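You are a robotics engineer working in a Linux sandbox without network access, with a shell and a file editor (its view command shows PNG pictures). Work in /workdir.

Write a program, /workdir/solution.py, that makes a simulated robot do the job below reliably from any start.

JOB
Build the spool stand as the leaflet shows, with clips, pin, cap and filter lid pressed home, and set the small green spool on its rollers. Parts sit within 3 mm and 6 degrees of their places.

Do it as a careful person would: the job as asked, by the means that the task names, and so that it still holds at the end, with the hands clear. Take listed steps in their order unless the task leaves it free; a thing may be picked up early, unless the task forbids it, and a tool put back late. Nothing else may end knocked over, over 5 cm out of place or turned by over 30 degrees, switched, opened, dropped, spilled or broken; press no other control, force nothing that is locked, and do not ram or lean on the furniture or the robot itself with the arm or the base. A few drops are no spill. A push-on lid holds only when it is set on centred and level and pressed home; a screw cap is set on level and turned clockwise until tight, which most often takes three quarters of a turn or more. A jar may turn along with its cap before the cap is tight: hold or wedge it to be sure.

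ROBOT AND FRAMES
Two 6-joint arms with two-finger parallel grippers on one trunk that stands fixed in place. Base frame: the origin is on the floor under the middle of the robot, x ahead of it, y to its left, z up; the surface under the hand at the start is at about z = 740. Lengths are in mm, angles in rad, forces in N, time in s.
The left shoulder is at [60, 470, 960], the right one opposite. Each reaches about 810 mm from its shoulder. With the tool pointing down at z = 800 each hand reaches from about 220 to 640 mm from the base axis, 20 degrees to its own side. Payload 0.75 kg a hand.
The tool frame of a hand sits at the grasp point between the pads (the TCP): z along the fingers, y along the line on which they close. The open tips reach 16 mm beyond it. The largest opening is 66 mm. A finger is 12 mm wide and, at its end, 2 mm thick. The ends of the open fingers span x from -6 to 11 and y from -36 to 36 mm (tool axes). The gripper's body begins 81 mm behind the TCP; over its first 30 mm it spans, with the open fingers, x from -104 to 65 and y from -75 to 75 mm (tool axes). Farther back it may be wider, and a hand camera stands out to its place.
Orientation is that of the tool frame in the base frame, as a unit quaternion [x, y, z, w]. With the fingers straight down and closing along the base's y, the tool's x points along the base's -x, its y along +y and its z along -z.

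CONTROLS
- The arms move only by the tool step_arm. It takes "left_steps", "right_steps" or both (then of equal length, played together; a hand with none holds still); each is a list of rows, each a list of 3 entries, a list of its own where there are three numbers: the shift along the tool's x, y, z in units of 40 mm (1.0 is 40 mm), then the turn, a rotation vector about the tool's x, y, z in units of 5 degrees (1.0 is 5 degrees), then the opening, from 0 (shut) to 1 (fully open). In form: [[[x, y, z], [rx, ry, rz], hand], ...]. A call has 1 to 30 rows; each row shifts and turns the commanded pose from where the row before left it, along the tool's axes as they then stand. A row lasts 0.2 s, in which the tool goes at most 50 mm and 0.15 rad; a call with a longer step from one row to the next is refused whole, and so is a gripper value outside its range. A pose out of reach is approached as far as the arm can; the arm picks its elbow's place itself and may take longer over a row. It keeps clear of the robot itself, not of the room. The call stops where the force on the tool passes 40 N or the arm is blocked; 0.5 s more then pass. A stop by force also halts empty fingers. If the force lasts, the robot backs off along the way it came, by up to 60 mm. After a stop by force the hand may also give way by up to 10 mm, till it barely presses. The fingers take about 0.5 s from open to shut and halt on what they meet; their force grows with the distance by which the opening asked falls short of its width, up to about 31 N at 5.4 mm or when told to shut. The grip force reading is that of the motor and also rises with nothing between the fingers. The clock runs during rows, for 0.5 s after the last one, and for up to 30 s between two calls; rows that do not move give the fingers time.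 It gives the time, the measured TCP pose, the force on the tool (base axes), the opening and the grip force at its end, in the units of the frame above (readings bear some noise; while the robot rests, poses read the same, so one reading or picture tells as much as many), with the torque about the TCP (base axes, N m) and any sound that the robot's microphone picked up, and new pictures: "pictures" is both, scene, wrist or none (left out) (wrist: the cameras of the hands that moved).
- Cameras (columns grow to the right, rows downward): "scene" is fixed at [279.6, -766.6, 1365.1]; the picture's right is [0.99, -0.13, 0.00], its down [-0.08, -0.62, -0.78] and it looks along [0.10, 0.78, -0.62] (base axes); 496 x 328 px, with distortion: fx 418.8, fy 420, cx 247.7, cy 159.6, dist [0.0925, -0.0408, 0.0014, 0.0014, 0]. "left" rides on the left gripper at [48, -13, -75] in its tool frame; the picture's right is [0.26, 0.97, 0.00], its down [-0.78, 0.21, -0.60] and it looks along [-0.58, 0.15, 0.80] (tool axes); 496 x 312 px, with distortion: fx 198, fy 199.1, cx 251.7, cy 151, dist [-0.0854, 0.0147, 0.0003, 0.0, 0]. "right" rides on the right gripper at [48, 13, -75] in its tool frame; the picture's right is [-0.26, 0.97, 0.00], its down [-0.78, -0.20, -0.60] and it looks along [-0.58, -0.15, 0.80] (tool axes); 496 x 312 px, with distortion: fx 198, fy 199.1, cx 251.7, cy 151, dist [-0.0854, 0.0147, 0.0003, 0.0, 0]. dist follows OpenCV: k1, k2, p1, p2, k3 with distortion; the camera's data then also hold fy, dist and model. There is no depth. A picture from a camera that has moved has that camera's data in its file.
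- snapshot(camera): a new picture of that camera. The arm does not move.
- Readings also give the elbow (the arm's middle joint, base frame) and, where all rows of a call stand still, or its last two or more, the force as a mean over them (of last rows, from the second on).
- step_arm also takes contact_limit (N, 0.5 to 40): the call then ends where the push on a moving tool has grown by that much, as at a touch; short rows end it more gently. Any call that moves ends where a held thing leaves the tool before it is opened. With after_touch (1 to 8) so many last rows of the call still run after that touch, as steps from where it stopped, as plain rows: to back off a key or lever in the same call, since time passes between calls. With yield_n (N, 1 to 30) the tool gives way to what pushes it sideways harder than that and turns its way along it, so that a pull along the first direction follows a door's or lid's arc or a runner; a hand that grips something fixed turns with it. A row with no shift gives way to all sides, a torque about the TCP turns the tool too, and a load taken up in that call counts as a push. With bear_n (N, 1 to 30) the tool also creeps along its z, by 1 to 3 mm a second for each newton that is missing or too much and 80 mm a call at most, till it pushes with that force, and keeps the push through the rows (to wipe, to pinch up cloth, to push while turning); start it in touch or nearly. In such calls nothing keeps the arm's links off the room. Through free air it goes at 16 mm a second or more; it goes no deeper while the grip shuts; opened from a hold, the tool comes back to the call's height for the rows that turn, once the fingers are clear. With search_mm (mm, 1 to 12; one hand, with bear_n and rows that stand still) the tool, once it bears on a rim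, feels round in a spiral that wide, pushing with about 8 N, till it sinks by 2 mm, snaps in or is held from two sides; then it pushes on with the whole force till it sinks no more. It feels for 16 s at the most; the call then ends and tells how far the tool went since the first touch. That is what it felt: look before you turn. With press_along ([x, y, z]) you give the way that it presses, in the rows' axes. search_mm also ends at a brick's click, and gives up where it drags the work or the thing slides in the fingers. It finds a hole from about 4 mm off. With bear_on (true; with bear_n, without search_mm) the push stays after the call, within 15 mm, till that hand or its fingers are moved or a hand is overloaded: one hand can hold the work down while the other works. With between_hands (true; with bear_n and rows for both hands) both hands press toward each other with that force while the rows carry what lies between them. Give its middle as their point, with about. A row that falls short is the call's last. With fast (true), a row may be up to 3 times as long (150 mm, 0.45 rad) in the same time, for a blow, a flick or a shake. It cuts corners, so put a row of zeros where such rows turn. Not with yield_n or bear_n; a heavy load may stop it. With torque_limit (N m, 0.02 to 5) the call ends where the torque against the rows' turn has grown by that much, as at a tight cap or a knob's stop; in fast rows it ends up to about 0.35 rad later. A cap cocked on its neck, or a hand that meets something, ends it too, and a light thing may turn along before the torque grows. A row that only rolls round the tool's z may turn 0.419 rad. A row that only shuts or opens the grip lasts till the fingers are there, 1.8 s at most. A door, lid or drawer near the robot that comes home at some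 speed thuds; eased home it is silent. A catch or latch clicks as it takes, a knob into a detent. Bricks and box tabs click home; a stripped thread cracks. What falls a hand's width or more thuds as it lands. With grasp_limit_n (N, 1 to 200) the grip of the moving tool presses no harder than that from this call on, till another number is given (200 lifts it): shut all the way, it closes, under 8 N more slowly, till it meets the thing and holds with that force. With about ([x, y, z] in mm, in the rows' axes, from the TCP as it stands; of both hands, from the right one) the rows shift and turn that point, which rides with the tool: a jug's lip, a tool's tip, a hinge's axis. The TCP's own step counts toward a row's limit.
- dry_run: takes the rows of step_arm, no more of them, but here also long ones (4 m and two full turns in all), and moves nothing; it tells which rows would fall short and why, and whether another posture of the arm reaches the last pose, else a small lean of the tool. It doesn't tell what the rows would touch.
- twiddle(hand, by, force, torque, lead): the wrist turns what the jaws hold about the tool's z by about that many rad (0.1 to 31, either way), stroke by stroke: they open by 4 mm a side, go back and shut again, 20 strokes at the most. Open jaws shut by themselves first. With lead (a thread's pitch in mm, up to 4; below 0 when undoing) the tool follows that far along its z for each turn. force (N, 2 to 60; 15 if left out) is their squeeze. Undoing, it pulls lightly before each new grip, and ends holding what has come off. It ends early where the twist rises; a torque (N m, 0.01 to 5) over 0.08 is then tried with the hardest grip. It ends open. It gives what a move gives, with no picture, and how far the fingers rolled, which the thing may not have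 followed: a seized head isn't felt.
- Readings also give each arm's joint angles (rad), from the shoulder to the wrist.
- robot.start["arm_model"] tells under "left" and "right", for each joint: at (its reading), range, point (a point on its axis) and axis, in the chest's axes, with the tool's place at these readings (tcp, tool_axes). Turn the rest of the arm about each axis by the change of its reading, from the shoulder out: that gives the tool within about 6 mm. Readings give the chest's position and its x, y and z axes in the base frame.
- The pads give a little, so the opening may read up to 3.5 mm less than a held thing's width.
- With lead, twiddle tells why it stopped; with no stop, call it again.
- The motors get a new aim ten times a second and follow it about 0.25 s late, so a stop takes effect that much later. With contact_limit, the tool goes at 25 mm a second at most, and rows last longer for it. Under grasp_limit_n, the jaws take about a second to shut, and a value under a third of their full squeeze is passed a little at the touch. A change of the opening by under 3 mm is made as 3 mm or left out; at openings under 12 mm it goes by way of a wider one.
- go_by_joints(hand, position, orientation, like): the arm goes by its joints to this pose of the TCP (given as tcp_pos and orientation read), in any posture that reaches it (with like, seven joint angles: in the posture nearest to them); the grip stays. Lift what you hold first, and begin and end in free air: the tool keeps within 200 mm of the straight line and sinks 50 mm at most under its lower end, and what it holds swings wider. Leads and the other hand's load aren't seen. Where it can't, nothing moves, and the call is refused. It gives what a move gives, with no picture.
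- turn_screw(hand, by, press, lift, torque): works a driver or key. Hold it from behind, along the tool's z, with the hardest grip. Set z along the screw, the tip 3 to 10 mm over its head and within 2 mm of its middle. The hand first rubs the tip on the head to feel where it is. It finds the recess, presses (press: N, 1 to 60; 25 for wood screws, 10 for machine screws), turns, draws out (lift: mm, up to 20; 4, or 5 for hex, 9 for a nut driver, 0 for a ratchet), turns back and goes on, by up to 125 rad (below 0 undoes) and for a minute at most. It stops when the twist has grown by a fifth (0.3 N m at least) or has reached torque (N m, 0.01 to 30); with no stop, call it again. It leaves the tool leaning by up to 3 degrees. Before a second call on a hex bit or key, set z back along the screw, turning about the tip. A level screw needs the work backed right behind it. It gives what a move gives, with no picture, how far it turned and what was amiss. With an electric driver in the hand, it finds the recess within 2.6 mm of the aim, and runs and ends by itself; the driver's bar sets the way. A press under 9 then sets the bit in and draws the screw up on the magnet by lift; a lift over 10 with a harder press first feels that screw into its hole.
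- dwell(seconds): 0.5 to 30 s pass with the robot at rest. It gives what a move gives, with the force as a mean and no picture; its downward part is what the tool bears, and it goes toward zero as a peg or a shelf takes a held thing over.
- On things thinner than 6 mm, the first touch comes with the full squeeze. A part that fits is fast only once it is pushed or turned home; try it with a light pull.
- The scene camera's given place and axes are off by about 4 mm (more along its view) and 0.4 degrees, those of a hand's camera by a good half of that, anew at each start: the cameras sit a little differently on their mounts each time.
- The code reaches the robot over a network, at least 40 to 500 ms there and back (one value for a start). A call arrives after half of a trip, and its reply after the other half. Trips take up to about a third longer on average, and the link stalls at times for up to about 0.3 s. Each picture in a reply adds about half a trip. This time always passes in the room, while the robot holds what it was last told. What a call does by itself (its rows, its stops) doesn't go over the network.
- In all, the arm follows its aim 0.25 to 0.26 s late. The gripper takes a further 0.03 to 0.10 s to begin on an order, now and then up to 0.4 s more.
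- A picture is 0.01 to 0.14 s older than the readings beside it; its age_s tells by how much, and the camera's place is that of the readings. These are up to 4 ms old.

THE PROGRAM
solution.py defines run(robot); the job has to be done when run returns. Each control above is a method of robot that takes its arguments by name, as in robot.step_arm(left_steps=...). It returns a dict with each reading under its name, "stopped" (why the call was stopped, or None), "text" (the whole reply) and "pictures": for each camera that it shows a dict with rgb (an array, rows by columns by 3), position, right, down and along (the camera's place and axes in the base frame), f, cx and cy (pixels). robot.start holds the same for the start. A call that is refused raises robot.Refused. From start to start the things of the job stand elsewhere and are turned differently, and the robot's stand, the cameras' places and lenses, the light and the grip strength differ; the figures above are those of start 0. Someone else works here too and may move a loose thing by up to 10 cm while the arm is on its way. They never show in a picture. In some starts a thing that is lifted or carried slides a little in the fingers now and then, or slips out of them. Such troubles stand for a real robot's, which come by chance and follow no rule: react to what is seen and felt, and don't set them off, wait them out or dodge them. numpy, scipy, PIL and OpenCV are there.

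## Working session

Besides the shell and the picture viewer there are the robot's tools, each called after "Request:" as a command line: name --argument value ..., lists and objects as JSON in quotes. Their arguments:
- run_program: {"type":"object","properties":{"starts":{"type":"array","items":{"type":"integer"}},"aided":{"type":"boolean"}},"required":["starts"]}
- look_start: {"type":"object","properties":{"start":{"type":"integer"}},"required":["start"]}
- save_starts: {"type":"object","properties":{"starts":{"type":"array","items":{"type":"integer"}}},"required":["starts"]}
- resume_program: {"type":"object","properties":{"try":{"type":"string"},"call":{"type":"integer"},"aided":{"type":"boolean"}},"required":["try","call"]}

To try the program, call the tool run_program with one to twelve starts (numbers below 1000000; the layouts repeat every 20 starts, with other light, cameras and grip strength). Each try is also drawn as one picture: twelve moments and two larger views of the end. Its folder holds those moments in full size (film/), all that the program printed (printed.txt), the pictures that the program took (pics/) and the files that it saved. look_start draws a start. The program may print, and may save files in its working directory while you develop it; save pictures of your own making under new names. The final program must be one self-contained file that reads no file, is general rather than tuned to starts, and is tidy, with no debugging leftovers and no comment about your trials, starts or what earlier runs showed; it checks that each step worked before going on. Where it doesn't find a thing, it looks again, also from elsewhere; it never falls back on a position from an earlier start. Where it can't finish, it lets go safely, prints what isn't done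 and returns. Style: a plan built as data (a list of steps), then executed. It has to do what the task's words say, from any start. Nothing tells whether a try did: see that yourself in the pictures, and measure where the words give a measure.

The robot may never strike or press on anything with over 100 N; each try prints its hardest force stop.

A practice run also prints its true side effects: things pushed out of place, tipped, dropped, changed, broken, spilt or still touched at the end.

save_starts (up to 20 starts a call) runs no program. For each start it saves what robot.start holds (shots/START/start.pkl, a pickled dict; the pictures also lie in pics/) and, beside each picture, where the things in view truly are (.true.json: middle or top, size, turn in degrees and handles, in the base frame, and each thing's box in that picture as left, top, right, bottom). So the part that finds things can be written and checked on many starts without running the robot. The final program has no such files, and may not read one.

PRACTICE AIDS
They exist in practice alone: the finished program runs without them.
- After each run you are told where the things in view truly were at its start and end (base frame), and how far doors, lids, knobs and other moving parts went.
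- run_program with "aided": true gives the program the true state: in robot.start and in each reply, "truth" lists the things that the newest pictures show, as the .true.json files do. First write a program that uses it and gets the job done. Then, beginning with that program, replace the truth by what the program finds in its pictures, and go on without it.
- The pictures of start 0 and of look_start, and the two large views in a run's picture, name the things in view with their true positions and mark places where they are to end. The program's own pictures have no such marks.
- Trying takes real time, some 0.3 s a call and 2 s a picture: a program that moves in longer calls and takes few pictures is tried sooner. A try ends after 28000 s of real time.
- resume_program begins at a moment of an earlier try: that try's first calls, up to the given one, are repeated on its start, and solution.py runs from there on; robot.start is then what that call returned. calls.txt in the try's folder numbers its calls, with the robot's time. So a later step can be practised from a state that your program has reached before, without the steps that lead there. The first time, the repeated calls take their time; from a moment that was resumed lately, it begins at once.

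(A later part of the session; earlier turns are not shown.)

```bash
cd /workdir && cat src/d_shapes.py src/e_view.py
```

```text
# ---------------------------------------------------------------- the parts

TABLE_Z, TRAY_Z, DECK_Z = 740.0, 744.0, 760.0
CRADLE_X, SLOT_Y, POT_X, PIN_X, NOTCH_X = -47.5, 34.0, 51.5, 100.5, 38.0
FINGER_TIP = np.array([[10.4, -0.1, 15.3], [0.4, -0.1, 15.3], [10.4, 1.7, 15.3], [0.4, 1.7, 15.3]])
FINGER_WAIST = np.array([[23.5, 5.7, -44], [-21.1, 5.9, -44], [21.8, 28.6, -44], [-10, 20, -44]])
FINGER_ROOT = np.array([[x, y, z] for x, z in ((24, -43), (29, -47), (28.5, -52), (17.5, -72), (-3, -72), (-21, -55), (-20, -43))
                        for y in (8 + x / 7.5, 27.2)])


def rounded_plate(x, y, z, corner, **more):
    posts = [post(2 * corner, z, u * (x - corner), v * (y - corner), **more) for u in (1, -1) for v in (1, -1)]
    return [box(both(x), both(y - corner), z, **more), box(both(x - corner), both(y), z, **more)] + posts


def make_shapes():
    """Wheels have their origin on their axis, the base on its top face, the others in the middle of their foot."""
    hole = dict(cut=True, edges="top")
    neck = (FINGER_TIP + FINGER_WAIST) / 2
    fingers = {(name, side): Shape("black", [Hull(np.vstack(ends) * (1, side, 1))])
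               for name, ends in (("tip", (FINGER_TIP, neck)), ("blade", (neck, FINGER_WAIST))) for side in (1, -1)}
    return {
        **fingers,
        "base": Shape("white", rounded_plate(122.5, 50, (-20, 0), 10.5, edges="top") + [
            box((CRADLE_X - 50, CRADLE_X + 50), (y - 4.2, y + 4.2), (-14, 0), **hole) for y in both(SLOT_Y)] + [
            post(31, (-14, 0), POT_X, **hole), post(8.6, (-14, 0), PIN_X, **hole)]),
        "cheek": Shape("orange", [box(both(49.5), both(3.8), (0, 52))] + [
            box((x - 4.4, x + 4.4), both(3.8), (30.7, 52), cut=True) for x in both(NOTCH_X)]),
        "roller": Shape("purple", [shaft(22, both(25.5)), shaft(28, (25.5, 28.5)), shaft(28, (-28.5, -25.5)),
                                   shaft(8, both(40), colour="steel", edges="none")]),
        "clip": Shape("blue", [box(both(8.8), both(7), (10, 24)), box(both(4.2), both(3.6), (0, 10), edges="none")]),
        "pot": Shape("teal", [post(30, (0, 34)), post(24, (3, 34), **hole)]),
        "wad": Shape("yellow", [post(22, (0, 30))]),
        "lid": Shape("teal", [post(36, (0, 16))]),
        "pin": Shape("steel", [post(8, (0.5, 39.2)), post(7.4, (39.2, 40), colour="black", edges="top")]),
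        "holder": Shape("steel", [box(both(7), both(7), (0, 12), colour="grey"), post(8, (0, 39.2)),
                                  box(both(4.9), both(4.9), (11, 12.05), colour="black", edges="top")]),
        "pulley": Shape("red", [post(32, (0, 3.6)), post(26, (3.6, 10.4)), post(32, (10.4, 14)),
                                post(9, (0, 14), **hole)]),
        "cap": Shape("yellow", [post(16, (0, 15))]),
        "spool": Shape("green", [shaft(140, (19.5, 22.5), colour="black"), shaft(140, (-22.5, -19.5), colour="black"),
                                 shaft(128, both(19.5), edges="none")]),
    }


SHAPES = make_shapes()
REST_HEIGHT = {"base": DECK_Z, "roller": TRAY_Z + 14, "spool": TRAY_Z + 70}
SYMMETRY = {"base": 360, "cheek": 180, "roller": 180, "clip": 180, "spool": 180, "holder": 90}


# ---------------------------------------------------------------- pictures


class View:
    """One hand camera's picture, balanced so that the table has its known colour."""

    def __init__(self, picture, cast_colour=None):
        rgb = np.ascontiguousarray(picture["rgb"][..., :3], np.float32) / 255
        wood = wood_colour(rgb)
        self.cast_colour = next(c for c in (cast_colour, wood, COLOURS["wood"]) if c is not None)
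        rgb = rgb * np.float32(np.divide(COLOURS["wood"], self.cast_colour))
        if wood is not None:
            rgb *= np.sum(self.cast_colour) / wood.sum()
        self.labels, self.light = name_colours(rgb), rgb ** GAMMA
        self.size = np.array(rgb.shape[1::-1])
        self.focal = np.array([picture["f"], picture.get("fy", picture["f"])], float)
        self.centre = np.array([picture["cx"], picture["cy"]], float)
        self.dist = np.array(picture.get("dist", np.zeros(5)), float)
        axes = np.c_[picture["right"], picture["down"], picture["along"]]
        self.reported = pose(picture["position"], Rotation.from_matrix(axes).as_matrix())
        self.hidden = np.zeros(rgb.shape[:2], np.uint8)

    def bend(self, xy):
        k1, k2, p1, p2, k3 = self.dist
        x, y = xy[..., 0], xy[..., 1]
        r = x * x + y * y
        radial = 1 + r * (k1 + r * (k2 + r * k3))
        return np.stack([x * radial + 2 * p1 * x * y + p2 * (r + 2 * x * x),
                         y * radial + 2 * p2 * x * y + p1 * (r + 2 * y * y)], -1)

    def project(self, points):
        """Pixels of points given in the camera's frame."""
        xy = np.clip(points[..., :2] / np.maximum(points[..., 2:], 1e-3), -3, 3)
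        return self.bend(xy) * self.focal + self.centre

    def rays(self, pixels):
        """Unit rays through pixels, in the camera's frame."""
        goal = (np.asarray(pixels, float) - self.centre) / self.focal
        xy = goal.copy()
        for _ in range(8):
            xy += goal - self.bend(xy)
        return unit(np.concatenate([xy, np.ones_like(xy[..., :1])], -1))

    def hide(self, triangles, margin):
        """Marks the pixels that these triangles (camera's frame) cover."""
        sides = np.roll(triangles, -1, 1) - triangles
        outlines = triangles[:, :, None] + sides[:, :, None] * np.linspace(0, 1, 6, False)[:, None]
        for outline in np.rint(self.project(outlines.reshape(len(triangles), -1, 3))).astype(np.int32):
            cv2.fillPoly(self.hidden, [outline], 1)
            cv2.polylines(self.hidden, [outline], True, 1, 2 * margin + 1)

    def shows(self, pixels, margin=2):
        """Which pixels lie in the picture and are not hidden."""
        inside = ((pixels >= margin) & (pixels <= self.size - 1 - margin)).all(-1)
        return inside & (self.read(self.hidden, pixels) == 0)

    def read(self, image, pixels):
        at = np.clip(np.rint(pixels).astype(int), 0, self.size - 1)
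        return image[at[..., 1], at[..., 0]]

    def sample(self, pixels):
        grid = np.asarray(pixels, np.float32).reshape(len(pixels), -1, 2)
        found = cv2.remap(self.light, grid, None, cv2.INTER_CUBIC, borderMode=cv2.BORDER_REPLICATE)
        return found.reshape(pixels.shape[:-1] + (3,))


@dataclass
class Edges:
    """Model points that should lie on edges in a picture, and how those edges should look."""
    points: np.ndarray
    normals: np.ndarray
    outward: np.ndarray
    filters: np.ndarray = None
    signed: np.ndarray = None
    found: np.ndarray = None
    strength: np.ndarray = None

    def search(self, view, T, reach):
        """Looks up to reach pixels to either side of each model point for its edge in the picture."""
        pixels = view.project(carry(T, self.points))
        steps = np.arange(-reach - 1.5, reach + 1.6, 0.5)
        lines = pixels[:, None] + steps[:, None] * self.normals[:, None]
        aside = self.normals[:, None, ::-1] * (1, -1)
        colours = sum(view.sample(lines + k * aside) for k in (-1, 0, 1)) / 3
        profile = (colours * self.filters[:, None]).sum(-1)
        slope = (profile[:, 4:] - profile[:, :-4]) + (profile[:, 3:-1] - profile[:, 1:-3])
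        slope = np.where(self.signed[:, None], slope, np.abs(slope)) * view.shows(lines[:, 2:-2])
        steps, middle = steps[3:-3], slope[:, 1:-1]
        grain = 0.004 + 0.05 * np.linalg.norm(colours[:, 3:-3], axis=-1)
        clear = np.clip(middle / grain - 1, 0, None) * (middle >= slope[:, :-2]) * (middle > slope[:, 2:])
        best = (np.sqrt(clear) * np.exp(-0.5 * (steps / (0.9 * reach)) ** 2)).argmax(1)
        rows = np.arange(len(best))
        low, top, high = slope[rows, best], slope[rows, best + 1], slope[rows, best + 2]
        offset = steps[best] + 0.25 * (high - low) / np.maximum(2 * top - low - high, 1e-6)
        self.strength = np.minimum(clear[rows, best] / 2.5, 1)
        self.found = pixels + np.clip(offset, -reach - 1, reach + 1)[:, None] * self.normals

    def misses(self, view, T):
        """How far each found edge lies from its model point (pixels), and the slope of that by a twist of T."""
        seen = carry(T, self.points)
        pixels = view.project(seen)
        slopes = np.stack([((view.project(seen + 0.01 * a) - pixels) * self.normals).sum(1) * 100
                           for a in (X, Y, Z)], 1)
        return ((self.found - pixels) * self.normals).sum(1), np.c_[slopes, np.cross(seen, slopes)]

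    def agreement(self, view, T):
        """The share of the model's edges that the picture bears out."""
        return np.mean((np.abs(self.misses(view, T)[0]) < 1.0) & (self.strength > 0.1))


def visible_edges(view, placed, index, spacing=2.5):
    """The edges of placed[index] that the camera sees, given everything else that is placed."""
    shape, T = placed[index]
    step = max(0.7, spacing * np.linalg.norm(carry(T, shape.middle)) / view.focal[0])
    outlines = [solid.outline(inverse(T)[:3, 3], step) for solid in shape.solids if solid.edges != "none"]
    points, tangents = (np.vstack(part) for part in zip(*outlines))
    seen = carry(T, points)
    pixels = view.project(seen)
    way = view.project(seen + 0.1 * tangents @ T[:3, :3].T) - pixels
    normals = unit(way[:, ::-1] * (1, -1))
    keep = (seen[:, 2] > 10) & (np.linalg.norm(way, axis=1) * seen[:, 2] > 0.03 * view.focal[0])
    keep &= view.shows(pixels + 2 * normals) & view.shows(pixels - 2 * normals)
    points, pixels, normals, reach = points[keep], pixels[keep], normals[keep], np.linalg.norm(seen[keep], axis=1)
    probes = pixels + np.array([-0.1, 0.1, -1.6, 1.6])[:, None, None] * normals
    depth, facing, owner, colour = (found.reshape((4, len(points)) + found.shape[1:])
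                                    for found in cast(placed, view.rays(probes.reshape(-1, 2))))
    slack = 1.0 + 0.012 * reach
    own = (owner[:2] == index) & (np.abs(depth[:2] - reach) < slack)
    keep = own.any(0) & (depth[:2].min(0) > reach - slack) & (colour[:2] == colour[2:]).all(0)
    backdrop = view.read(view.labels, pixels + np.array([-5, 5])[:, None, None] * normals) == COLOUR["wood"]
    colour = np.where((owner[:2] < 0) & (backdrop | (shape.colour == "white")), COLOUR["wood"], colour[:2])
    before, after = PALETTE[colour] ** GAMMA
    contrast, brighter = unit(after) - unit(before), (after - before).sum(1)
    tinted = np.linalg.norm(contrast, axis=1) > 0.2
    crease = (facing[0] * facing[1]).sum(1) < 0.6
    keep &= (colour[0] != colour[1]) | ((crease | ~own.all(0)) & (colour[0] != COLOUR["black"]))
    keep &= tinted | (((facing[:2] * facing[2:]).sum(-1) > 0.5) | (owner[:2] != index)).all(0)
    on_black = (colour == COLOUR["black"]).any(0)
    tinted &= ~on_black
    sign = np.where(on_black | (np.abs(brighter) > 1.0), np.sign(brighter), 0)
    if shape.colour == "white":
        own &= facing[:2] @ T[:3, 2] > 0.9
        keep &= own.any(0)
        sign = np.where(own[1], 1, -1)
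    filters = np.where(tinted[:, None], unit(contrast), unit(before + after) * np.where(sign < 0, -1, 1)[:, None])
    outward = own[0].astype(float) - own[1]
    return Edges(*(part[keep] for part in (points, normals, outward, filters, tinted | (sign != 0))))


@dataclass
class Patch:
    """How well a shape covers its likeness in a picture once shifted, and how far its edges may then still be off."""
    overlap: float = 0.0
    area: float = 0.0
    share: float = 0.0
    pixel: np.ndarray = None
    point: np.ndarray = None
    reach: float = 4.0

    def __bool__(self):
        return self.pixel is not None


def match_outline(view, placed, index, radius):
    """Slides the edges of placed[index] by up to radius pixels onto edges in the picture."""
    edges = visible_edges(view, placed, index, 1.5)
    if len(edges.points) < 12:
        return Patch()
    pixels, steps = view.project(carry(placed[index][1], edges.points)), np.arange(-int(radius), int(radius) + 1)
    shifts = np.stack(np.meshgrid(steps, steps), -1).reshape(-1, 2)
    before, after = (view.sample(pixels + shifts[:, None] + k * edges.normals) for k in both(0.7))
    slope = ((after - before) * edges.filters).sum(-1) / (0.004 + 0.025 * np.linalg.norm(before + after, axis=-1))
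    worth = (np.tanh(np.where(edges.signed, slope, np.abs(slope)) / 6) * view.shows(pixels + shifts[:, None])).mean(1)
    best = (worth - 0.08 * (shifts ** 2).sum(1) / radius ** 2).argmax()
    middle = edges.points.mean(0)
    return Patch(worth[best], np.prod(np.ptp(pixels, axis=0)), 1.0,
                 view.project(carry(placed[index][1], middle)) + shifts[best], middle, 2.5)


def match_patch(view, placed, index, radius):
    """Slides the silhouette of placed[index] by up to radius pixels onto the pixels of its colour."""
    shape, T = placed[index]
    if shape.colour == "steel":
        return match_outline(view, placed, index, min(radius, 24))
    corners = view.project(carry(T, shape.corners))
    rim = 3 + 0.05 * min(np.ptp(corners, axis=0).max(), 150)
    low, high = np.maximum(corners.min(0) - rim, -20), np.minimum(corners.max(0) + rim, view.size + 20)
    if (high - low < 4).any() or carry(T, shape.middle)[2] < 20:
        return Patch()
    stride = max(1, int(np.sqrt(np.prod(high - low) / 1500)))
    pad, low = int(radius / stride) + 1, np.rint(low)
    columns, rows = ((high - low) / stride).astype(int) + 1
    wide = low + stride * np.stack(np.meshgrid(np.arange(-pad, columns + pad), np.arange(-pad, rows + pad)), -1)
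    pixels = wide[pad:-pad, pad:-pad].reshape(-1, 2)
    rays = view.rays(pixels)
    depth, facing, owner, colour = cast(placed, rays)
    alike = colour == COLOUR[shape.colour]
    own = alike & (owner == index)
    if shape.colour == "white":
        own &= np.abs(carry(inverse(T), rays * np.where(own, depth, 0)[:, None])[:, 2]) < 0.5
    if own.sum() < 6:
        return Patch()
    inner = np.float32(own).reshape(rows, columns)
    ring = cv2.dilate(inner, np.ones((2 * int(rim / stride) + 3,) * 2)) * ~alike.reshape(rows, columns)
    shown, right = view.shows(wide, 0), view.read(view.labels, wide) == COLOUR[shape.colour]
    hits, lacks, strays = (cv2.matchTemplate(np.float32(image), np.float32(mask), cv2.TM_CCORR) for image, mask in (
        (shown & right, inner), (shown & ~right, inner), (shown & right, ring)))
    shifts = stride * np.stack(np.meshgrid(*[np.arange(-pad, pad + 1)] * 2), -1)
    worth = hits - lacks - strays - 0.1 * np.sqrt(own.sum()) * np.linalg.norm(shifts, axis=-1) / stride
    best = np.unravel_index(worth.argmax(), worth.shape)
    middle = np.flatnonzero(own)[np.linalg.norm(pixels[own] - pixels[own].mean(0), axis=1).argmin()]
    seen = hits[best] + lacks[best]
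    return Patch(hits[best] / max(seen + strays[best], 1), seen * stride ** 2, seen / own.sum(),
                 pixels[middle] + shifts[best], carry(inverse(T), rays[middle] * depth[middle]),
                 4 + 0.16 * stride * np.sqrt(abs(seen)))
```

```bash
cd /workdir && cat src/f_arm.py src/g_belief.py src/h_hand.py
```

```text
# ---------------------------------------------------------------- arm kinematics

UPPER_ARM, ELBOW_BEND, FOREARM, HAND_LENGTH = 305.93, 0.1958, 300.0, 199.8
JOINT_RANGES = np.array([[-3.05, 3.05], [-1.81, 1.22], [0.04, 3.1], [-3.05, 3.05], [0.25, 2.19], [-3.05, 3.05]])
JOINT_SPARE = np.array([0.05, 0.04, 0.5, 0.1, 0.08, 0.15])


def shoulder(side):
    return np.array([60.0, 470.0 if side == "left" else -470.0, 960.0])


def links(side, q):
    """The frames that the six joints turn, and the tool's pose."""
    T, frames = pose(shoulder(side)), []
    for axis, angle, length in zip((Z, Y, Y, Z, Y, Z), q + (0, ELBOW_BEND, -ELBOW_BEND, 0, 0, 0),
                                   (0, UPPER_ARM, FOREARM, 0, 0, HAND_LENGTH)):
        T = T @ spin(axis, angle)
        frames.append((T[:3, 3], T[:3, :3] @ axis))
        T = T @ shift(z=length)
    return frames, T


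def tool_pose(side, q):
    return links(side, q)[1]


def joint_twists(side, q):
    """Shift of the origin and turn, in the base frame, for each joint's turn (one per column)."""
    return np.array([np.r_[np.cross(point, axis), axis] for point, axis in links(side, q)[0]]).T


def joints_for(side, T):
    """Joint angles for a tool pose, with the elbow up; too far a pose gives a straight arm."""
    wrist = T[:3, 3] - T[:3, 2] * HAND_LENGTH - shoulder(side)
    far = min(np.linalg.norm(wrist), UPPER_ARM + FOREARM - 0.01)
    swing, dip = np.arctan2(wrist[1], wrist[0]), np.arctan2(np.hypot(*wrist[:2]), wrist[2])
    upper, fore = (np.arccos(np.clip((a * a + far * far - b * b) / (2 * a * far), -1, 1))
                   for a, b in ((UPPER_ARM, FOREARM), (FOREARM, UPPER_ARM)))
    M = (spin(Z, swing) @ spin(Y, dip + fore))[:3, :3].T @ T[:3, :3]
    return np.array([swing, dip - upper - ELBOW_BEND, upper + fore + ELBOW_BEND, np.arctan2(M[1, 2], M[0, 2]),
                     np.arccos(np.clip(M[2, 2], -1, 1)), np.arctan2(M[2, 1], -M[2, 0])])


def within_reach(side, T):
    """Whether the arm takes this pose with something to spare at each joint."""
    q = joints_for(side, T)
    return bool(((q > JOINT_RANGES[:, 0] + JOINT_SPARE) & (q < JOINT_RANGES[:, 1] - JOINT_SPARE)).all())


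def downward(yaw, lean=0.0):
    """The tool pointing down with its camera looking along yaw, its tips leaning that way."""
    return spin(Z, yaw) @ spin(Y, np.pi - lean)


# ---------------------------------------------------------------- estimates


def spread(shift_mm, turn_degrees):
    """Standard deviations of a pose."""
    return np.r_[np.broadcast_to(shift_mm, 3), np.broadcast_to(turn_degrees, 3) * DEG]


class Belief:
    """One joint Gaussian over the errors of all estimates, six numbers each."""

    def __init__(self):
        self.members, self.cov = [], np.zeros((0, 0))

    def slot(self, member):
        start = 6 * self.members.index(member)
        return slice(start, start + 6)

    def reset(self, member, sigma):
        """Forgets what was known of a member, or takes it in."""
        if member not in self.members:
            self.members.append(member)
            self.cov = np.pad(self.cov, (0, 6))
        self.fade(member, 0.0)
        self.doubt(member, sigma)

    def fade(self, member, kept):
        self.cov[self.slot(member)] *= kept
        self.cov[:, self.slot(member)] *= kept

    def doubt(self, member, sigma):
        self.cov[self.slot(member), self.slot(member)] += np.diag(np.square(sigma))

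    def drop(self, member):
        kept = np.delete(np.arange(len(self.cov)), self.slot(member))
        self.cov = self.cov[np.ix_(kept, kept)]
        self.members.remove(member)

    def hand_over(self, body, carrier):
        """From now on the body moves with another carrier."""
        twists, T = self.twists(body), body.pose
        body.carrier, body.value = carrier, T if carrier is None else inverse(carrier.pose) @ T
        change = np.eye(len(self.cov))
        change[self.slot(body)] = np.linalg.solve(body.twists()[0][1], twists - self.twists(carrier))
        self.cov = change @ self.cov @ change.T

    def correct(self, step):
        for member, part in zip(self.members, step.reshape(-1, 6)):
            member.correct(part)

    def save(self):
        return list(self.members), self.cov.copy(), [member.value for member in self.members]

    def restore(self, saved):
        self.members, self.cov = list(saved[0]), saved[1].copy()
        for member, value in zip(self.members, saved[2]):
            member.value = value

    def twists(self, thing):
        """The twist of a body or hand in the base frame by each of the estimated numbers."""
        twists = np.zeros((6, len(self.cov)))
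        while thing is not None:
            for member, part in thing.twists():
                if member in self.members:
                    twists[:, self.slot(member)] += part
            thing = thing.carrier
        return twists

    def slopes(self, camera, body):
        """The twist of a body in a camera's frame by each of the estimated numbers."""
        return adjoint(inverse(camera.pose)) @ (self.twists(body) - self.twists(camera))


def adjoint(T):
    """Takes twists (shift of the origin, turn) out of the frame that T places."""
    return np.block([[T[:3, :3], skew(T[:3, 3]) @ T[:3, :3]], [np.zeros((3, 3)), T[:3, :3]]])


@dataclass(eq=False)
class Angles:
    """What has to be added to an arm's joint readings."""
    value: np.ndarray

    def correct(self, step):
        self.value = self.value + step


@dataclass(eq=False)
class Body:
    """A thing with its pose in the frame of what carries it: a hand, another body, or None for the room."""
    kind: object
    value: np.ndarray
    carrier: object = None
    sightings: int = 0

    @property
    def pose(self):
        return self.value if self.carrier is None else self.carrier.pose @ self.value

    @property
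    def position(self):
        return self.pose[:3, 3]

    @property
    def shape(self):
        return SHAPES[self.kind]

    def correct(self, step):
        self.value = nudge(self.value, step)

    def twists(self):
        return [(self, adjoint(self.pose @ pose(turn=self.value[:3, :3].T)))]


# ---------------------------------------------------------------- hands

FULL_OPENING = 66.0
OFFSET_SIGMA = np.array([0.8, 0.8, 0.8, 2.5, 2.5, 3.0]) * DEG
SLACK_SIGMA = np.array([0.6, 0.8, 0.8, 2.5, 2.5, 2.5]) * 1e-3
DRAG = np.array([[0, -16, -4, 0, -2, -2], [4, 12.5, 6.5, 0, 0, 3]]).T * 1e-3
STIFFNESS = np.array([70, 280, 280, 33, 110, 15]) * 1e3
DRAG_NOISE = np.array([1.0, 2.0, 3.0, 3.0, 4.0, 3.0]) * 1e-3


class Hand:
    """One arm: its readings, its estimated true pose, and moves that allow for the joints' friction."""
    carrier = None

    def __init__(self, robot, side, belief):
        self.robot, self.side, self.belief = robot, side, belief
        self.offsets, self.slack = Angles(np.zeros(6)), Angles(np.zeros(6))
        belief.reset(self.offsets, OFFSET_SIGMA)
        belief.reset(self.slack, SLACK_SIGMA)
        self.joints, self.mount, self.cast_colour = None, None, None
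        self.snapped = self.lost = False
        self.take(robot.start)
        self.command, self.grip, self.adrift = self.reading, FULL_OPENING, True
        self.drag, self.drag_cov = DRAG.copy(), np.tile(np.diag([4e-3, 1e-3]) ** 2, (6, 1, 1))
        self.mount = inverse(self.reading) @ self.view.reported
        self.cast_colour = self.view.cast_colour
        self.camera = Body(None, self.mount, self)
        belief.reset(self.camera, spread(3.0, 0.35))
        self.fingers = [Body((name, side), np.eye(4), self) for name in ("tip", "blade") for side in (1, -1)]

    @property
    def pose(self):
        return tool_pose(self.side, self.joints + self.offsets.value + self.slack.value)

    @property
    def position(self):
        return self.pose[:3, 3]

    def twists(self):
        twists = joint_twists(self.side, self.joints + self.offsets.value)
        return [(self.offsets, twists), (self.slack, twists)]

    def take(self, reply):
        """Takes in the readings and the picture of a reply."""
        self.reply, self.view = reply, None
        self.snapped |= "snap" in reply.get("text", "").partition("heard:")[2].partition("\n")[0]
        self.lost |= "left the tool" in reply.get("text", "")
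        self.opening, self.squeeze = reply[self.side + "_opening"], reply[self.side + "_finger_force"]
        self.force = np.array(reply.get(self.side + "_mean force", reply[self.side + "_contact_force"]))
        turn = Rotation.from_quat(reply[self.side + "_orientation"]).as_matrix()
        if self.side in (reply.get("pictures") or {}):
            self.view = View(reply["pictures"][self.side], self.cast_colour)
            if self.mount is not None:
                turn = (self.view.reported @ inverse(self.mount))[:3, :3]
        self.reading = pose(reply[self.side + "_tcp_pos"], turn)
        before, self.joints = self.joints, joints_for(self.side, self.reading)
        if before is not None:
            kept = np.exp(-np.linalg.norm(self.joints - before) / 0.25)
            self.slack.value = self.slack.value * kept
            self.belief.fade(self.slack, kept)
            self.belief.doubt(self.slack, SLACK_SIGMA * np.sqrt(1 - kept ** 2))
        return reply

    def aim(self, goal):
        """The joint readings at which the tool truly has this pose."""
        return joints_for(self.side, goal) - self.offsets.value - self.slack.value

    def send(self, commands, look=False, **options):
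        """Plays commanded poses as rows, one pose each."""
        for first in range(0, len(commands), 30):
            rows, played = [], [self.command] + commands[first:first + 30]
            for last, command in zip(played, played[1:]):
                step = inverse(last) @ command
                rows.append([list(step[:3, 3] / 40), list(rotvec(step) / DEG / 5), self.grip / FULL_OPENING])
            pictures = {"pictures": "wrist"} if look and first + 30 >= len(commands) else {}
            reply = self.take(self.robot.step_arm(**{self.side + "_steps": rows}, **pictures, **options))
            self.command = played[-1]
            if reply["stopped"] or "out of reach" in reply["text"]:
                self.command = min((nudge(a, gap(a, b) * t) for a, b in zip(played, played[1:])
                                    for t in np.linspace(0, 1, 21)),
                                   key=lambda T: np.linalg.norm(T[:3, 3] - self.reading[:3, 3]))
                if "measured one" in reply["text"]:
                    self.command = self.resting_command()
                self.drag_cov[:, 0, 0] += 5e-3 ** 2
                self.adrift = True
                return False
        return True

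    def resting_command(self):
        """The command under which the arm, on its way down, would come to rest where it is."""
        return tool_pose(self.side, self.joints + self.drag @ (1, 0) + self.drag[:, 1] * (0, 0.7, 0.7, 0, 0, 0))

    def path(self, start, goal, speed):
        """Poses that take the wrist straight to a goal, rolling the way round that it allows."""
        a, b = joints_for(self.side, start), joints_for(self.side, goal)
        roll = (b[0] - a[0]) - (b[5] - a[5]) - (b[3] * np.cos(b[4]) - a[3] * np.cos(a[4]))
        roll += wrap(heading(goal) - heading(start) - roll)
        start, goal = start @ shift(z=-HAND_LENGTH), goal @ shift(z=-HAND_LENGTH)
        step = gap(start, pose(goal[:3, 3], (spin(Z, -roll) @ goal)[:3, :3]))
        count = int(max(np.linalg.norm(step[:3]), 300 * np.hypot(roll, np.linalg.norm(step[3:]))) / (0.2 * speed)) + 1
        return [nudge(nudge(start, step * t), np.r_[0, 0, 0, 0, 0, roll * t]) @ shift(z=HAND_LENGTH)
                for t in np.arange(1, count + 1) / count]

    def go(self, *goals, speed=150.0, look=False, free=True, push=0.0, **options):
        """Moves through true tool poses, leading each joint by as much as its friction holds it back."""
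        start, joints, commands, way = self.pose, self.joints, [], np.zeros(6)
        give = np.r_[-Z, np.cross(self.position, -Z)] @ joint_twists(self.side, joints) * push / STIFFNESS
        for goal in goals:
            for T in self.path(start, goal, speed):
                aim = self.aim(T)
                way, joints = np.clip(0.5 * way + (aim - joints) / 1e-3, -1, 1), aim
                way[0] /= 1 + min(4, ((aim[0] - self.joints[0]) / 0.03) ** 2)
                commands += self.bridge(commands[-1] if commands else self.command,
                                        tool_pose(self.side, aim + give + self.drag[:, 0] + way * self.drag[:, 1]))
            start = goal
        before = self.joints
        arrived = self.send(commands + commands[-1:], look, **options)
        if arrived and free and not push:
            self.learn_drag(way, np.abs(self.joints - before).max())
        return arrived

    @staticmethod
    def bridge(last, command):
        """The command, in as many rows as its distance from the last one asks for."""
        step = gap(last, command)
        count = int(max(np.linalg.norm(step[:3]) / 48, np.linalg.norm(step[3:]) / 0.145)) + 1
        return [nudge(last, step * (k + 1) / count) for k in range(count)]

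    def learn_drag(self, way, travel):
        """Updates each joint's sag and friction from how far it came to rest behind its command."""
        behind = joints_for(self.side, self.command) - self.joints
        for drag, cov, lag, sign, noise in zip(self.drag, self.drag_cov, behind, way, DRAG_NOISE):
            cov += np.diag([(0.015 * travel) ** 2 + (0.6 * noise) ** 2, (0.001 * travel) ** 2])
            slope = np.array([1.0, sign])
            gain = cov @ slope / (slope @ cov @ slope + noise ** 2)
            drag += gain * (lag - slope @ drag)
            cov -= np.outer(gain, slope @ cov)

    def settle(self, goal, within, tries=4, look=False):
        """Goes to a pose and corrects until the readings put the tool near enough to it."""
        for _ in range(tries):
            self.go(goal, speed=80.0)
            if (np.abs(gap(self.pose, goal)[:3]) < within).all():
                break
        if look:
            self.snapshot()

    def bear(self, force, look=False, rows=2, **options):
        """Pushes straight down with this force."""
        self.send([self.command] * rows, look, bear_n=force, press_along=list(-self.pose[2, :3]), **options)
        self.command, self.adrift = self.resting_command(), True

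    def resync(self):
        """In free air: makes the robot's commanded pose a known one again."""
        with suppress(self.robot.Refused):
            self.take(self.robot.go_by_joints(hand=self.side, position=list(self.command[:3, 3]),
                                              orientation=list(Rotation.from_matrix(self.command[:3, :3]).as_quat())))
            self.adrift = False

    def snapshot(self):
        self.send([self.command], look=True)

    def set_grip(self, opening, look=False, **options):
        self.grip = float(np.clip(opening, 0, FULL_OPENING))
        if not opening:
            self.snapped = self.lost = False
        self.send([self.command] * 3, look, **options)
```

```bash
cd /workdir && cat src/i_sight.py src/j_ground.py
```

```text
# ---------------------------------------------------------------- seeing

RESTING = spread((25, 25, 0.3), (0.2, 0.2, 10))
SHOVED = spread((25, 25, 0), (0, 0, 10))
LEAST_AGREEMENT = {"base": 0.8, "holder": 0.6, "pin": 0.6}
LEAST_MERIT = {"holder": 0.3}
WORK_ZONE = np.array([[230, -620], [680, 680]])


class Sight:
    """Finds things in the hands' pictures, and refines their poses together with the arms' calibration."""

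    def __init__(self, belief):
        self.belief = belief
        self.worth = 0  # dev

    @property
    def bodies(self):
        return [member for member in self.belief.members if isinstance(member, Body) and member.kind]

    def of_kind(self, kind):
        return [body for body in self.bodies if body.kind == kind]

    def placed(self, hand, first):
        """All shapes in the camera's frame, that of the given body first."""
        to_camera = inverse(hand.camera.pose)
        others = [body for body in self.bodies + hand.fingers if body is not first]
        return [(body.shape, to_camera @ body.pose) for body in [first] + others]

    @staticmethod
    def mask_fingers(hand, parts=(FINGER_ROOT,)):
        hand.view.hidden[:] = 0
        for finger in hand.fingers:
            finger.value = shift(y=finger.kind[1] * hand.opening / 2)
        for tip in hand.fingers[:2]:
            for points in parts:
                corners = carry(inverse(hand.camera.value) @ tip.value, points * (1, tip.kind[1], 1))
                hand.view.hide(corners[ConvexHull(points).simplices], 2)

    def mask_whole_fingers(self, hand):
        self.mask_fingers(hand, (FINGER_ROOT, np.vstack([FINGER_TIP, FINGER_WAIST])))

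    def solve(self, hand, sightings, rounds, scale):
        """Gauss-Newton steps on what the picture shows; returns the information about all estimates."""
        for _ in range(rounds):
            matrix, pull = self.prior.copy(), -self.prior @ self.moved
            for body, edges in sightings:
                miss, slopes = edges.misses(hand.view, inverse(hand.camera.pose) @ body.pose)
                weight = edges.strength / (1 + (miss / scale) ** 2) / max(0.6, scale) ** 2
                slopes = np.c_[slopes, edges.outward]
                H, g = slopes.T @ (slopes * weight[:, None]), slopes.T @ (weight * miss)
                bloom = H[:6, 6] / (H[6, 6] + 0.35 ** -2)
                A = self.belief.slopes(hand.camera, body)
                matrix += A.T @ (H[:6, :6] - np.outer(bloom, H[6, :6])) @ A
                pull += A.T @ (g[:6] - bloom * g[6])
            step = np.linalg.solve(matrix, pull)
            self.belief.correct(step)
            self.moved += step
        return matrix

    def fit(self, hand, patches, reach):
        """Pulls bodies onto their patches and then onto their edges; returns how well the worst one agrees."""
        self.prior, self.moved = np.linalg.inv(self.belief.cov), np.zeros(len(self.belief.cov))
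        sightings = [(body, Edges(np.tile(patch.point, (2, 1)), np.eye(2), np.zeros(2), strength=np.full(2, 8.0),
                                  found=np.tile(patch.pixel, (2, 1)))) for body, patch in patches.items() if patch]
        matrix = self.solve(hand, sightings, 3, 6.0)
        for reach in [*np.geomspace(reach, 2, 1 + round(1.5 * np.log2(reach / 2))), 2]:
            sightings = []
            for body in patches:
                placed = self.placed(hand, body)
                sightings.append((body, visible_edges(hand.view, placed, 0)))
                if len(sightings[-1][1].points) < 8:
                    return 0.0
                sightings[-1][1].search(hand.view, placed[0][1], reach)
            matrix = self.solve(hand, sightings, 3, 0.22 * reach)
        cov = np.linalg.inv(matrix)
        self.belief.cov, self.sightings = (cov + cov.T) / 2, sightings
        self.surprise = self.moved @ self.prior @ self.moved
        if self.surprise > 45:
            return 0.0
        return min(edges.agreement(hand.view, inverse(hand.camera.pose) @ body.pose) for body, edges in sightings)

    def blur(self, hand, body):
        """How uncertain the place of a body in the picture is, in pixels."""
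        middle = carry(inverse(hand.camera.pose) @ body.pose, body.shape.middle)
        slopes = np.c_[np.eye(3), -skew(middle)] @ self.belief.slopes(hand.camera, body)
        across = (np.eye(3) - np.outer(unit(middle), unit(middle))) @ slopes
        return np.sqrt(np.trace(across @ self.belief.cov @ across.T)) * hand.view.focal[0] / max(middle[2], 30)

    def calibrate_camera(self, hand):
        """Places the camera on the hand by the tips of the empty fingers; tells whether they showed clearly."""
        self.mask_fingers(hand)
        saved = self.belief.save()
        patches = {tip: match_patch(hand.view, self.placed(hand, tip), 0, 16) for tip in hand.fingers[:2]}
        if all(patches.values()) and self.fit(hand, patches, 5) > 0.75:
            return True
        self.belief.restore(saved)
        return False

    def track(self, hand, body, drift=None, recalibrate=False):
        """Refines a body by the newest picture; tells whether it was seen.

        Where that explains the picture better, the body may have drifted, or the arm's calibration be wrong.
        """
        self.worth = 0  # dev
        if hand.view is None:
            return False
        self.mask_fingers(hand)
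        doubts = [{}] + [{body: drift}] * (drift is not None)
        doubts += [{hand.offsets: OFFSET_SIGMA, **{b: SHOVED / 3 for b in self.bodies if b.carrier is None}}] * recalibrate
        saved = best = self.belief.save()
        needed = LEAST_AGREEMENT.get(body.kind, 0.5)
        for doubt in doubts:
            for member, sigma in doubt.items():
                self.belief.doubt(member, sigma)
            agreement = self.follow(hand, body) if needed < 0.97 else 0.0
            if agreement > needed:
                best, needed = self.belief.save(), agreement + 0.08
                self.worth = agreement  # dev
                if hand.offsets in doubt: log('recalibrated %.2f' % agreement)  # dev
            self.belief.restore(saved)
        self.belief.restore(best)
        body.sightings += best is not saved
        return best is not saved

    def follow(self, hand, body):
        """Fits a body from where it is believed to be; the base's edges count even where shade hides its colour."""
        blur = self.blur(hand, body)
        patch = match_patch(hand.view, self.placed(hand, body), 0, min(3 * blur + 4, 60))
        if patch.overlap > 0.3 and patch.area > 25:
            return self.fit(hand, {body: patch if blur > 2.5 else None}, np.clip(2 * blur + 2, 3, patch.reach))
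        return self.fit(hand, {body: None}, min(2 * blur + 3, 10)) if body.kind == "base" and patch else 0.0

    def missing(self, hand, body):
        """Whether the picture plainly shows that a body is not where it is believed to be."""
        if hand.view is None:
            return False
        self.mask_whole_fingers(hand)
        patch = match_patch(hand.view, self.placed(hand, body), 0, min(3 * self.blur(hand, body) + 4, 30))
        return patch.area > 60 and patch.share > 0.6 and patch.overlap < 0.25

    def crowded(self, body):
        """Whether a body stands where another one is."""
        return any(np.linalg.norm((other.position - body.position)[:2]) < (28 if body.kind == "holder" else 14)
                   for other in self.bodies if other is not body and other.carrier is not body)

    def blobs(self, hand, kind):
        """Middle, area and some rays of each blob in the picture that has this kind's colour; steel shows by shade."""
        self.mask_whole_fingers(hand)
        colour = SHAPES[kind].colour.replace("steel", "black")
        mask = np.uint8((hand.view.labels == COLOUR[colour]) & (hand.view.hidden == 0))
        _, blobs, stats, middles = cv2.connectedComponentsWithStats(
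            cv2.morphologyEx(mask, cv2.MORPH_OPEN, np.ones((2 if colour == "black" else 3,) * 2)))
        for blob in 1 + np.argsort(-stats[1:, 4])[:30]:
            area = stats[blob, 4]
            yield middles[blob], area, hand.view.rays(np.argwhere(blobs == blob)[::1 + area // 100, ::-1])

    def discover(self, hand, kinds):
        """Takes in the things of these kinds, all of one colour, that show in the picture and are not known yet."""
        for pixel, area, rays in self.blobs(hand, kinds[0]):
            to_camera = inverse(hand.camera.pose)
            if np.mean(cast([(body.shape, to_camera @ body.pose) for body in self.bodies], rays)[2] >= 0) < 0.3:
                self.locate(hand, [Body(kind, np.eye(4)) for kind in kinds], pixel, area)

    def relocate(self, hand, body):
        """Seeks a body all over the picture; tells whether it was found."""
        return any(self.locate(hand, [body], pixel, area) for pixel, area, _ in self.blobs(hand, body.kind))

    def locate(self, hand, bodies, pixel, area):
        """Places whichever of the bodies best explains a blob; tells whether any of them does."""
        saved = best = self.belief.save()
        most = LEAST_MERIT.get(bodies[0].kind, 0.5)
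        for body in bodies:
            for body.value, patch in self.guesses(hand, body, pixel, area):
                self.belief.reset(body, RESTING)
                agreement = self.fit(hand, {body: patch}, patch.reach)
                patch = match_patch(hand.view, self.placed(hand, body), 0, 1)
                if (agreement > LEAST_AGREEMENT.get(body.kind, 0.5) and agreement * patch.overlap > most
                        and patch.share > 0.5 and not self.crowded(body)):
                    most, best = agreement * patch.overlap, self.belief.save()
                    found = body.kind, body.position, '%.2f %.2f' % (agreement, patch.overlap)  # dev
                self.belief.restore(saved)
        self.belief.restore(best)
        if best is not saved: log('found', *found)  # dev
        return best is not saved

    def guesses(self, hand, body, pixel, area):
        """The likeliest poses in which a body, standing as it should, could make a blob of colour."""
        kind, shape, view, camera = body.kind, body.shape, hand.view, hand.camera.pose
        height = REST_HEIGHT.get(kind, TRAY_Z)
        ray = camera[:3, :3] @ view.rays(pixel)
        distance = (height + shape.solids[0].at[2, 3] - camera[2, 3]) / min(ray[2], -1e-3)
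        x, y, _ = camera[:3, 3] + ray * distance
        radius = shape.radius * view.focal[0] / distance
        in_zone = (WORK_ZONE[0] < (x, y)).all() and ((x, y) < WORK_ZONE[1]).all()
        if not (in_zone and 0.03 < area / radius ** 2 < 8 and distance < (600 if kind == "base" else 380)):
            return []
        if kind == "holder":
            ring = pixel + 1.1 * radius * np.array([[np.cos(a), np.sin(a)] for a in np.arange(40) * 9 * DEG])
            disc = view.read(view.labels, pixel + np.linspace(0, 1.1, 12)[:, None, None] * (ring - pixel))
            if (np.mean(view.shows(ring) & (view.read(view.labels, ring) == COLOUR["grey"])) < 0.7
                    or np.mean(disc > COLOUR["wood"]) > 0.02):
                return []
        guesses = []
        for yaw in range(0, SYMMETRY.get(kind, 1), 30 if kind == "clip" else 15):
            body.value = flat(x, y, height, yaw * DEG)
            guesses.append((body.value, match_patch(view, self.placed(hand, body), 0, 4 + 0.5 * radius)))
        guesses.sort(key=lambda guess: -guess[1].overlap)
        return [guess for guess in guesses[:4 if kind == "base" else 2] if guess[1].overlap > 0.3]


# ---------------------------------------------------------------- room on the table

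CELL, MAP_CORNER, MAP_SIZE = 4.0, np.array([140.0, -340.0]), (150, 190)
BASE_RIM = np.array([[x, y] for x in np.linspace(-114, 114, 13) for y in both(50)]
                    + [[x, y] for x in both(122.5) for y in np.linspace(-42, 42, 5)])


def spots(places, points):
    """Where points of the base come to lie for each of its places (x, y, yaw)."""
    turned = np.exp(1j * places[..., 2:]) * (points[:, 0] + 1j * points[:, 1])
    return places[..., None, :2] + np.stack([turned.real, turned.imag], -1)


class Ground:
    """A map of the bare table, over which the base can slide."""

    def __init__(self):
        self.shots, self.room = [], None

    def add(self, hand, base):
        self.shots.append((hand, hand.joints, hand.view, hand.view.hidden.copy(), base and base.pose))

    def draw(self):
        """Works out, for each cell, how far it is to anything that is not bare table."""
        cells = np.c_[np.indices(MAP_SIZE).reshape(2, -1).T * CELL + MAP_CORNER, np.full(np.prod(MAP_SIZE), TABLE_Z)]
        bare = np.zeros(len(cells), bool)
        for hand, joints, view, hidden, base in self.shots:
            seen = carry(inverse(tool_pose(hand.side, joints + hand.offsets.value) @ hand.camera.value), cells)
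            pixels = view.project(seen)
            near = (seen[:, 2] > 20) & (np.linalg.norm(seen, axis=1) < 480)
            bare |= near & view.shows(pixels) & (view.read(view.labels * (1 - hidden), pixels) == COLOUR["wood"])
            if base is not None:
                bare |= (np.abs(carry(inverse(base), cells)[:, :2]) < (126, 54)).all(1)
        self.room = CELL * (ndimage.distance_transform_edt(ndimage.binary_closing(bare.reshape(MAP_SIZE), iterations=2))
                            - 0.5)

    def room_at(self, points):
        return ndimage.map_coordinates(self.room, np.moveaxis((points - MAP_CORNER) / CELL, -1, 0), order=1)

    def route(self, start, drawback):
        """Places (x, y, yaw) along which the base slides to where the drawback is least."""
        strides, counts = np.array([8, 8, 5 * DEG]), np.array([26, 26, 56])
        places = start + strides * (np.moveaxis(np.indices(2 * counts + 1), 0, -1) - counts)
        middle = self.room_at(places[..., :2]) > 40
        room = np.full(middle.shape, -1.0)
        room[middle] = self.room_at(spots(places[middle], BASE_RIM)).min(-1)
        away = np.abs((places - start) / strides).max(-1)
        open_ = room > np.where(away < 4, min(room[tuple(counts)] - 1, 4), 4)
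        toll = 1 + np.clip(16 - room, 0, None) ** 2 / 20 + np.clip(places[..., 0] - 380, 0, None) / 60
        index = np.arange(room.size).reshape(room.shape)
        ends = np.hstack([np.stack([np.delete(index, k, axis).ravel() for k in (0, -1)]) for axis in range(3)])
        ends = ends[:, open_.ravel()[ends].all(0)]
        cost, before = dijkstra(sparse.csr_matrix((toll.ravel()[ends].mean(0), ends), (room.size,) * 2), False,
                                index[tuple(counts)], return_predecessors=True)
        places, reached = places.reshape(-1, 3), np.flatnonzero(np.isfinite(cost))
        tight = np.clip(12 - room.ravel()[reached], 0, None)
        nodes = [reached[(drawback(places[reached]) + 0.6 * tight + 0.02 * cost[reached]).argmin()]]
        while before[nodes[-1]] >= 0:
            nodes.append(before[nodes[-1]])
        return ndimage.uniform_filter1d(np.pad(places[nodes[::-1]], ((1, 1), (0, 0)), "edge"), 3, 0, mode="nearest")
```

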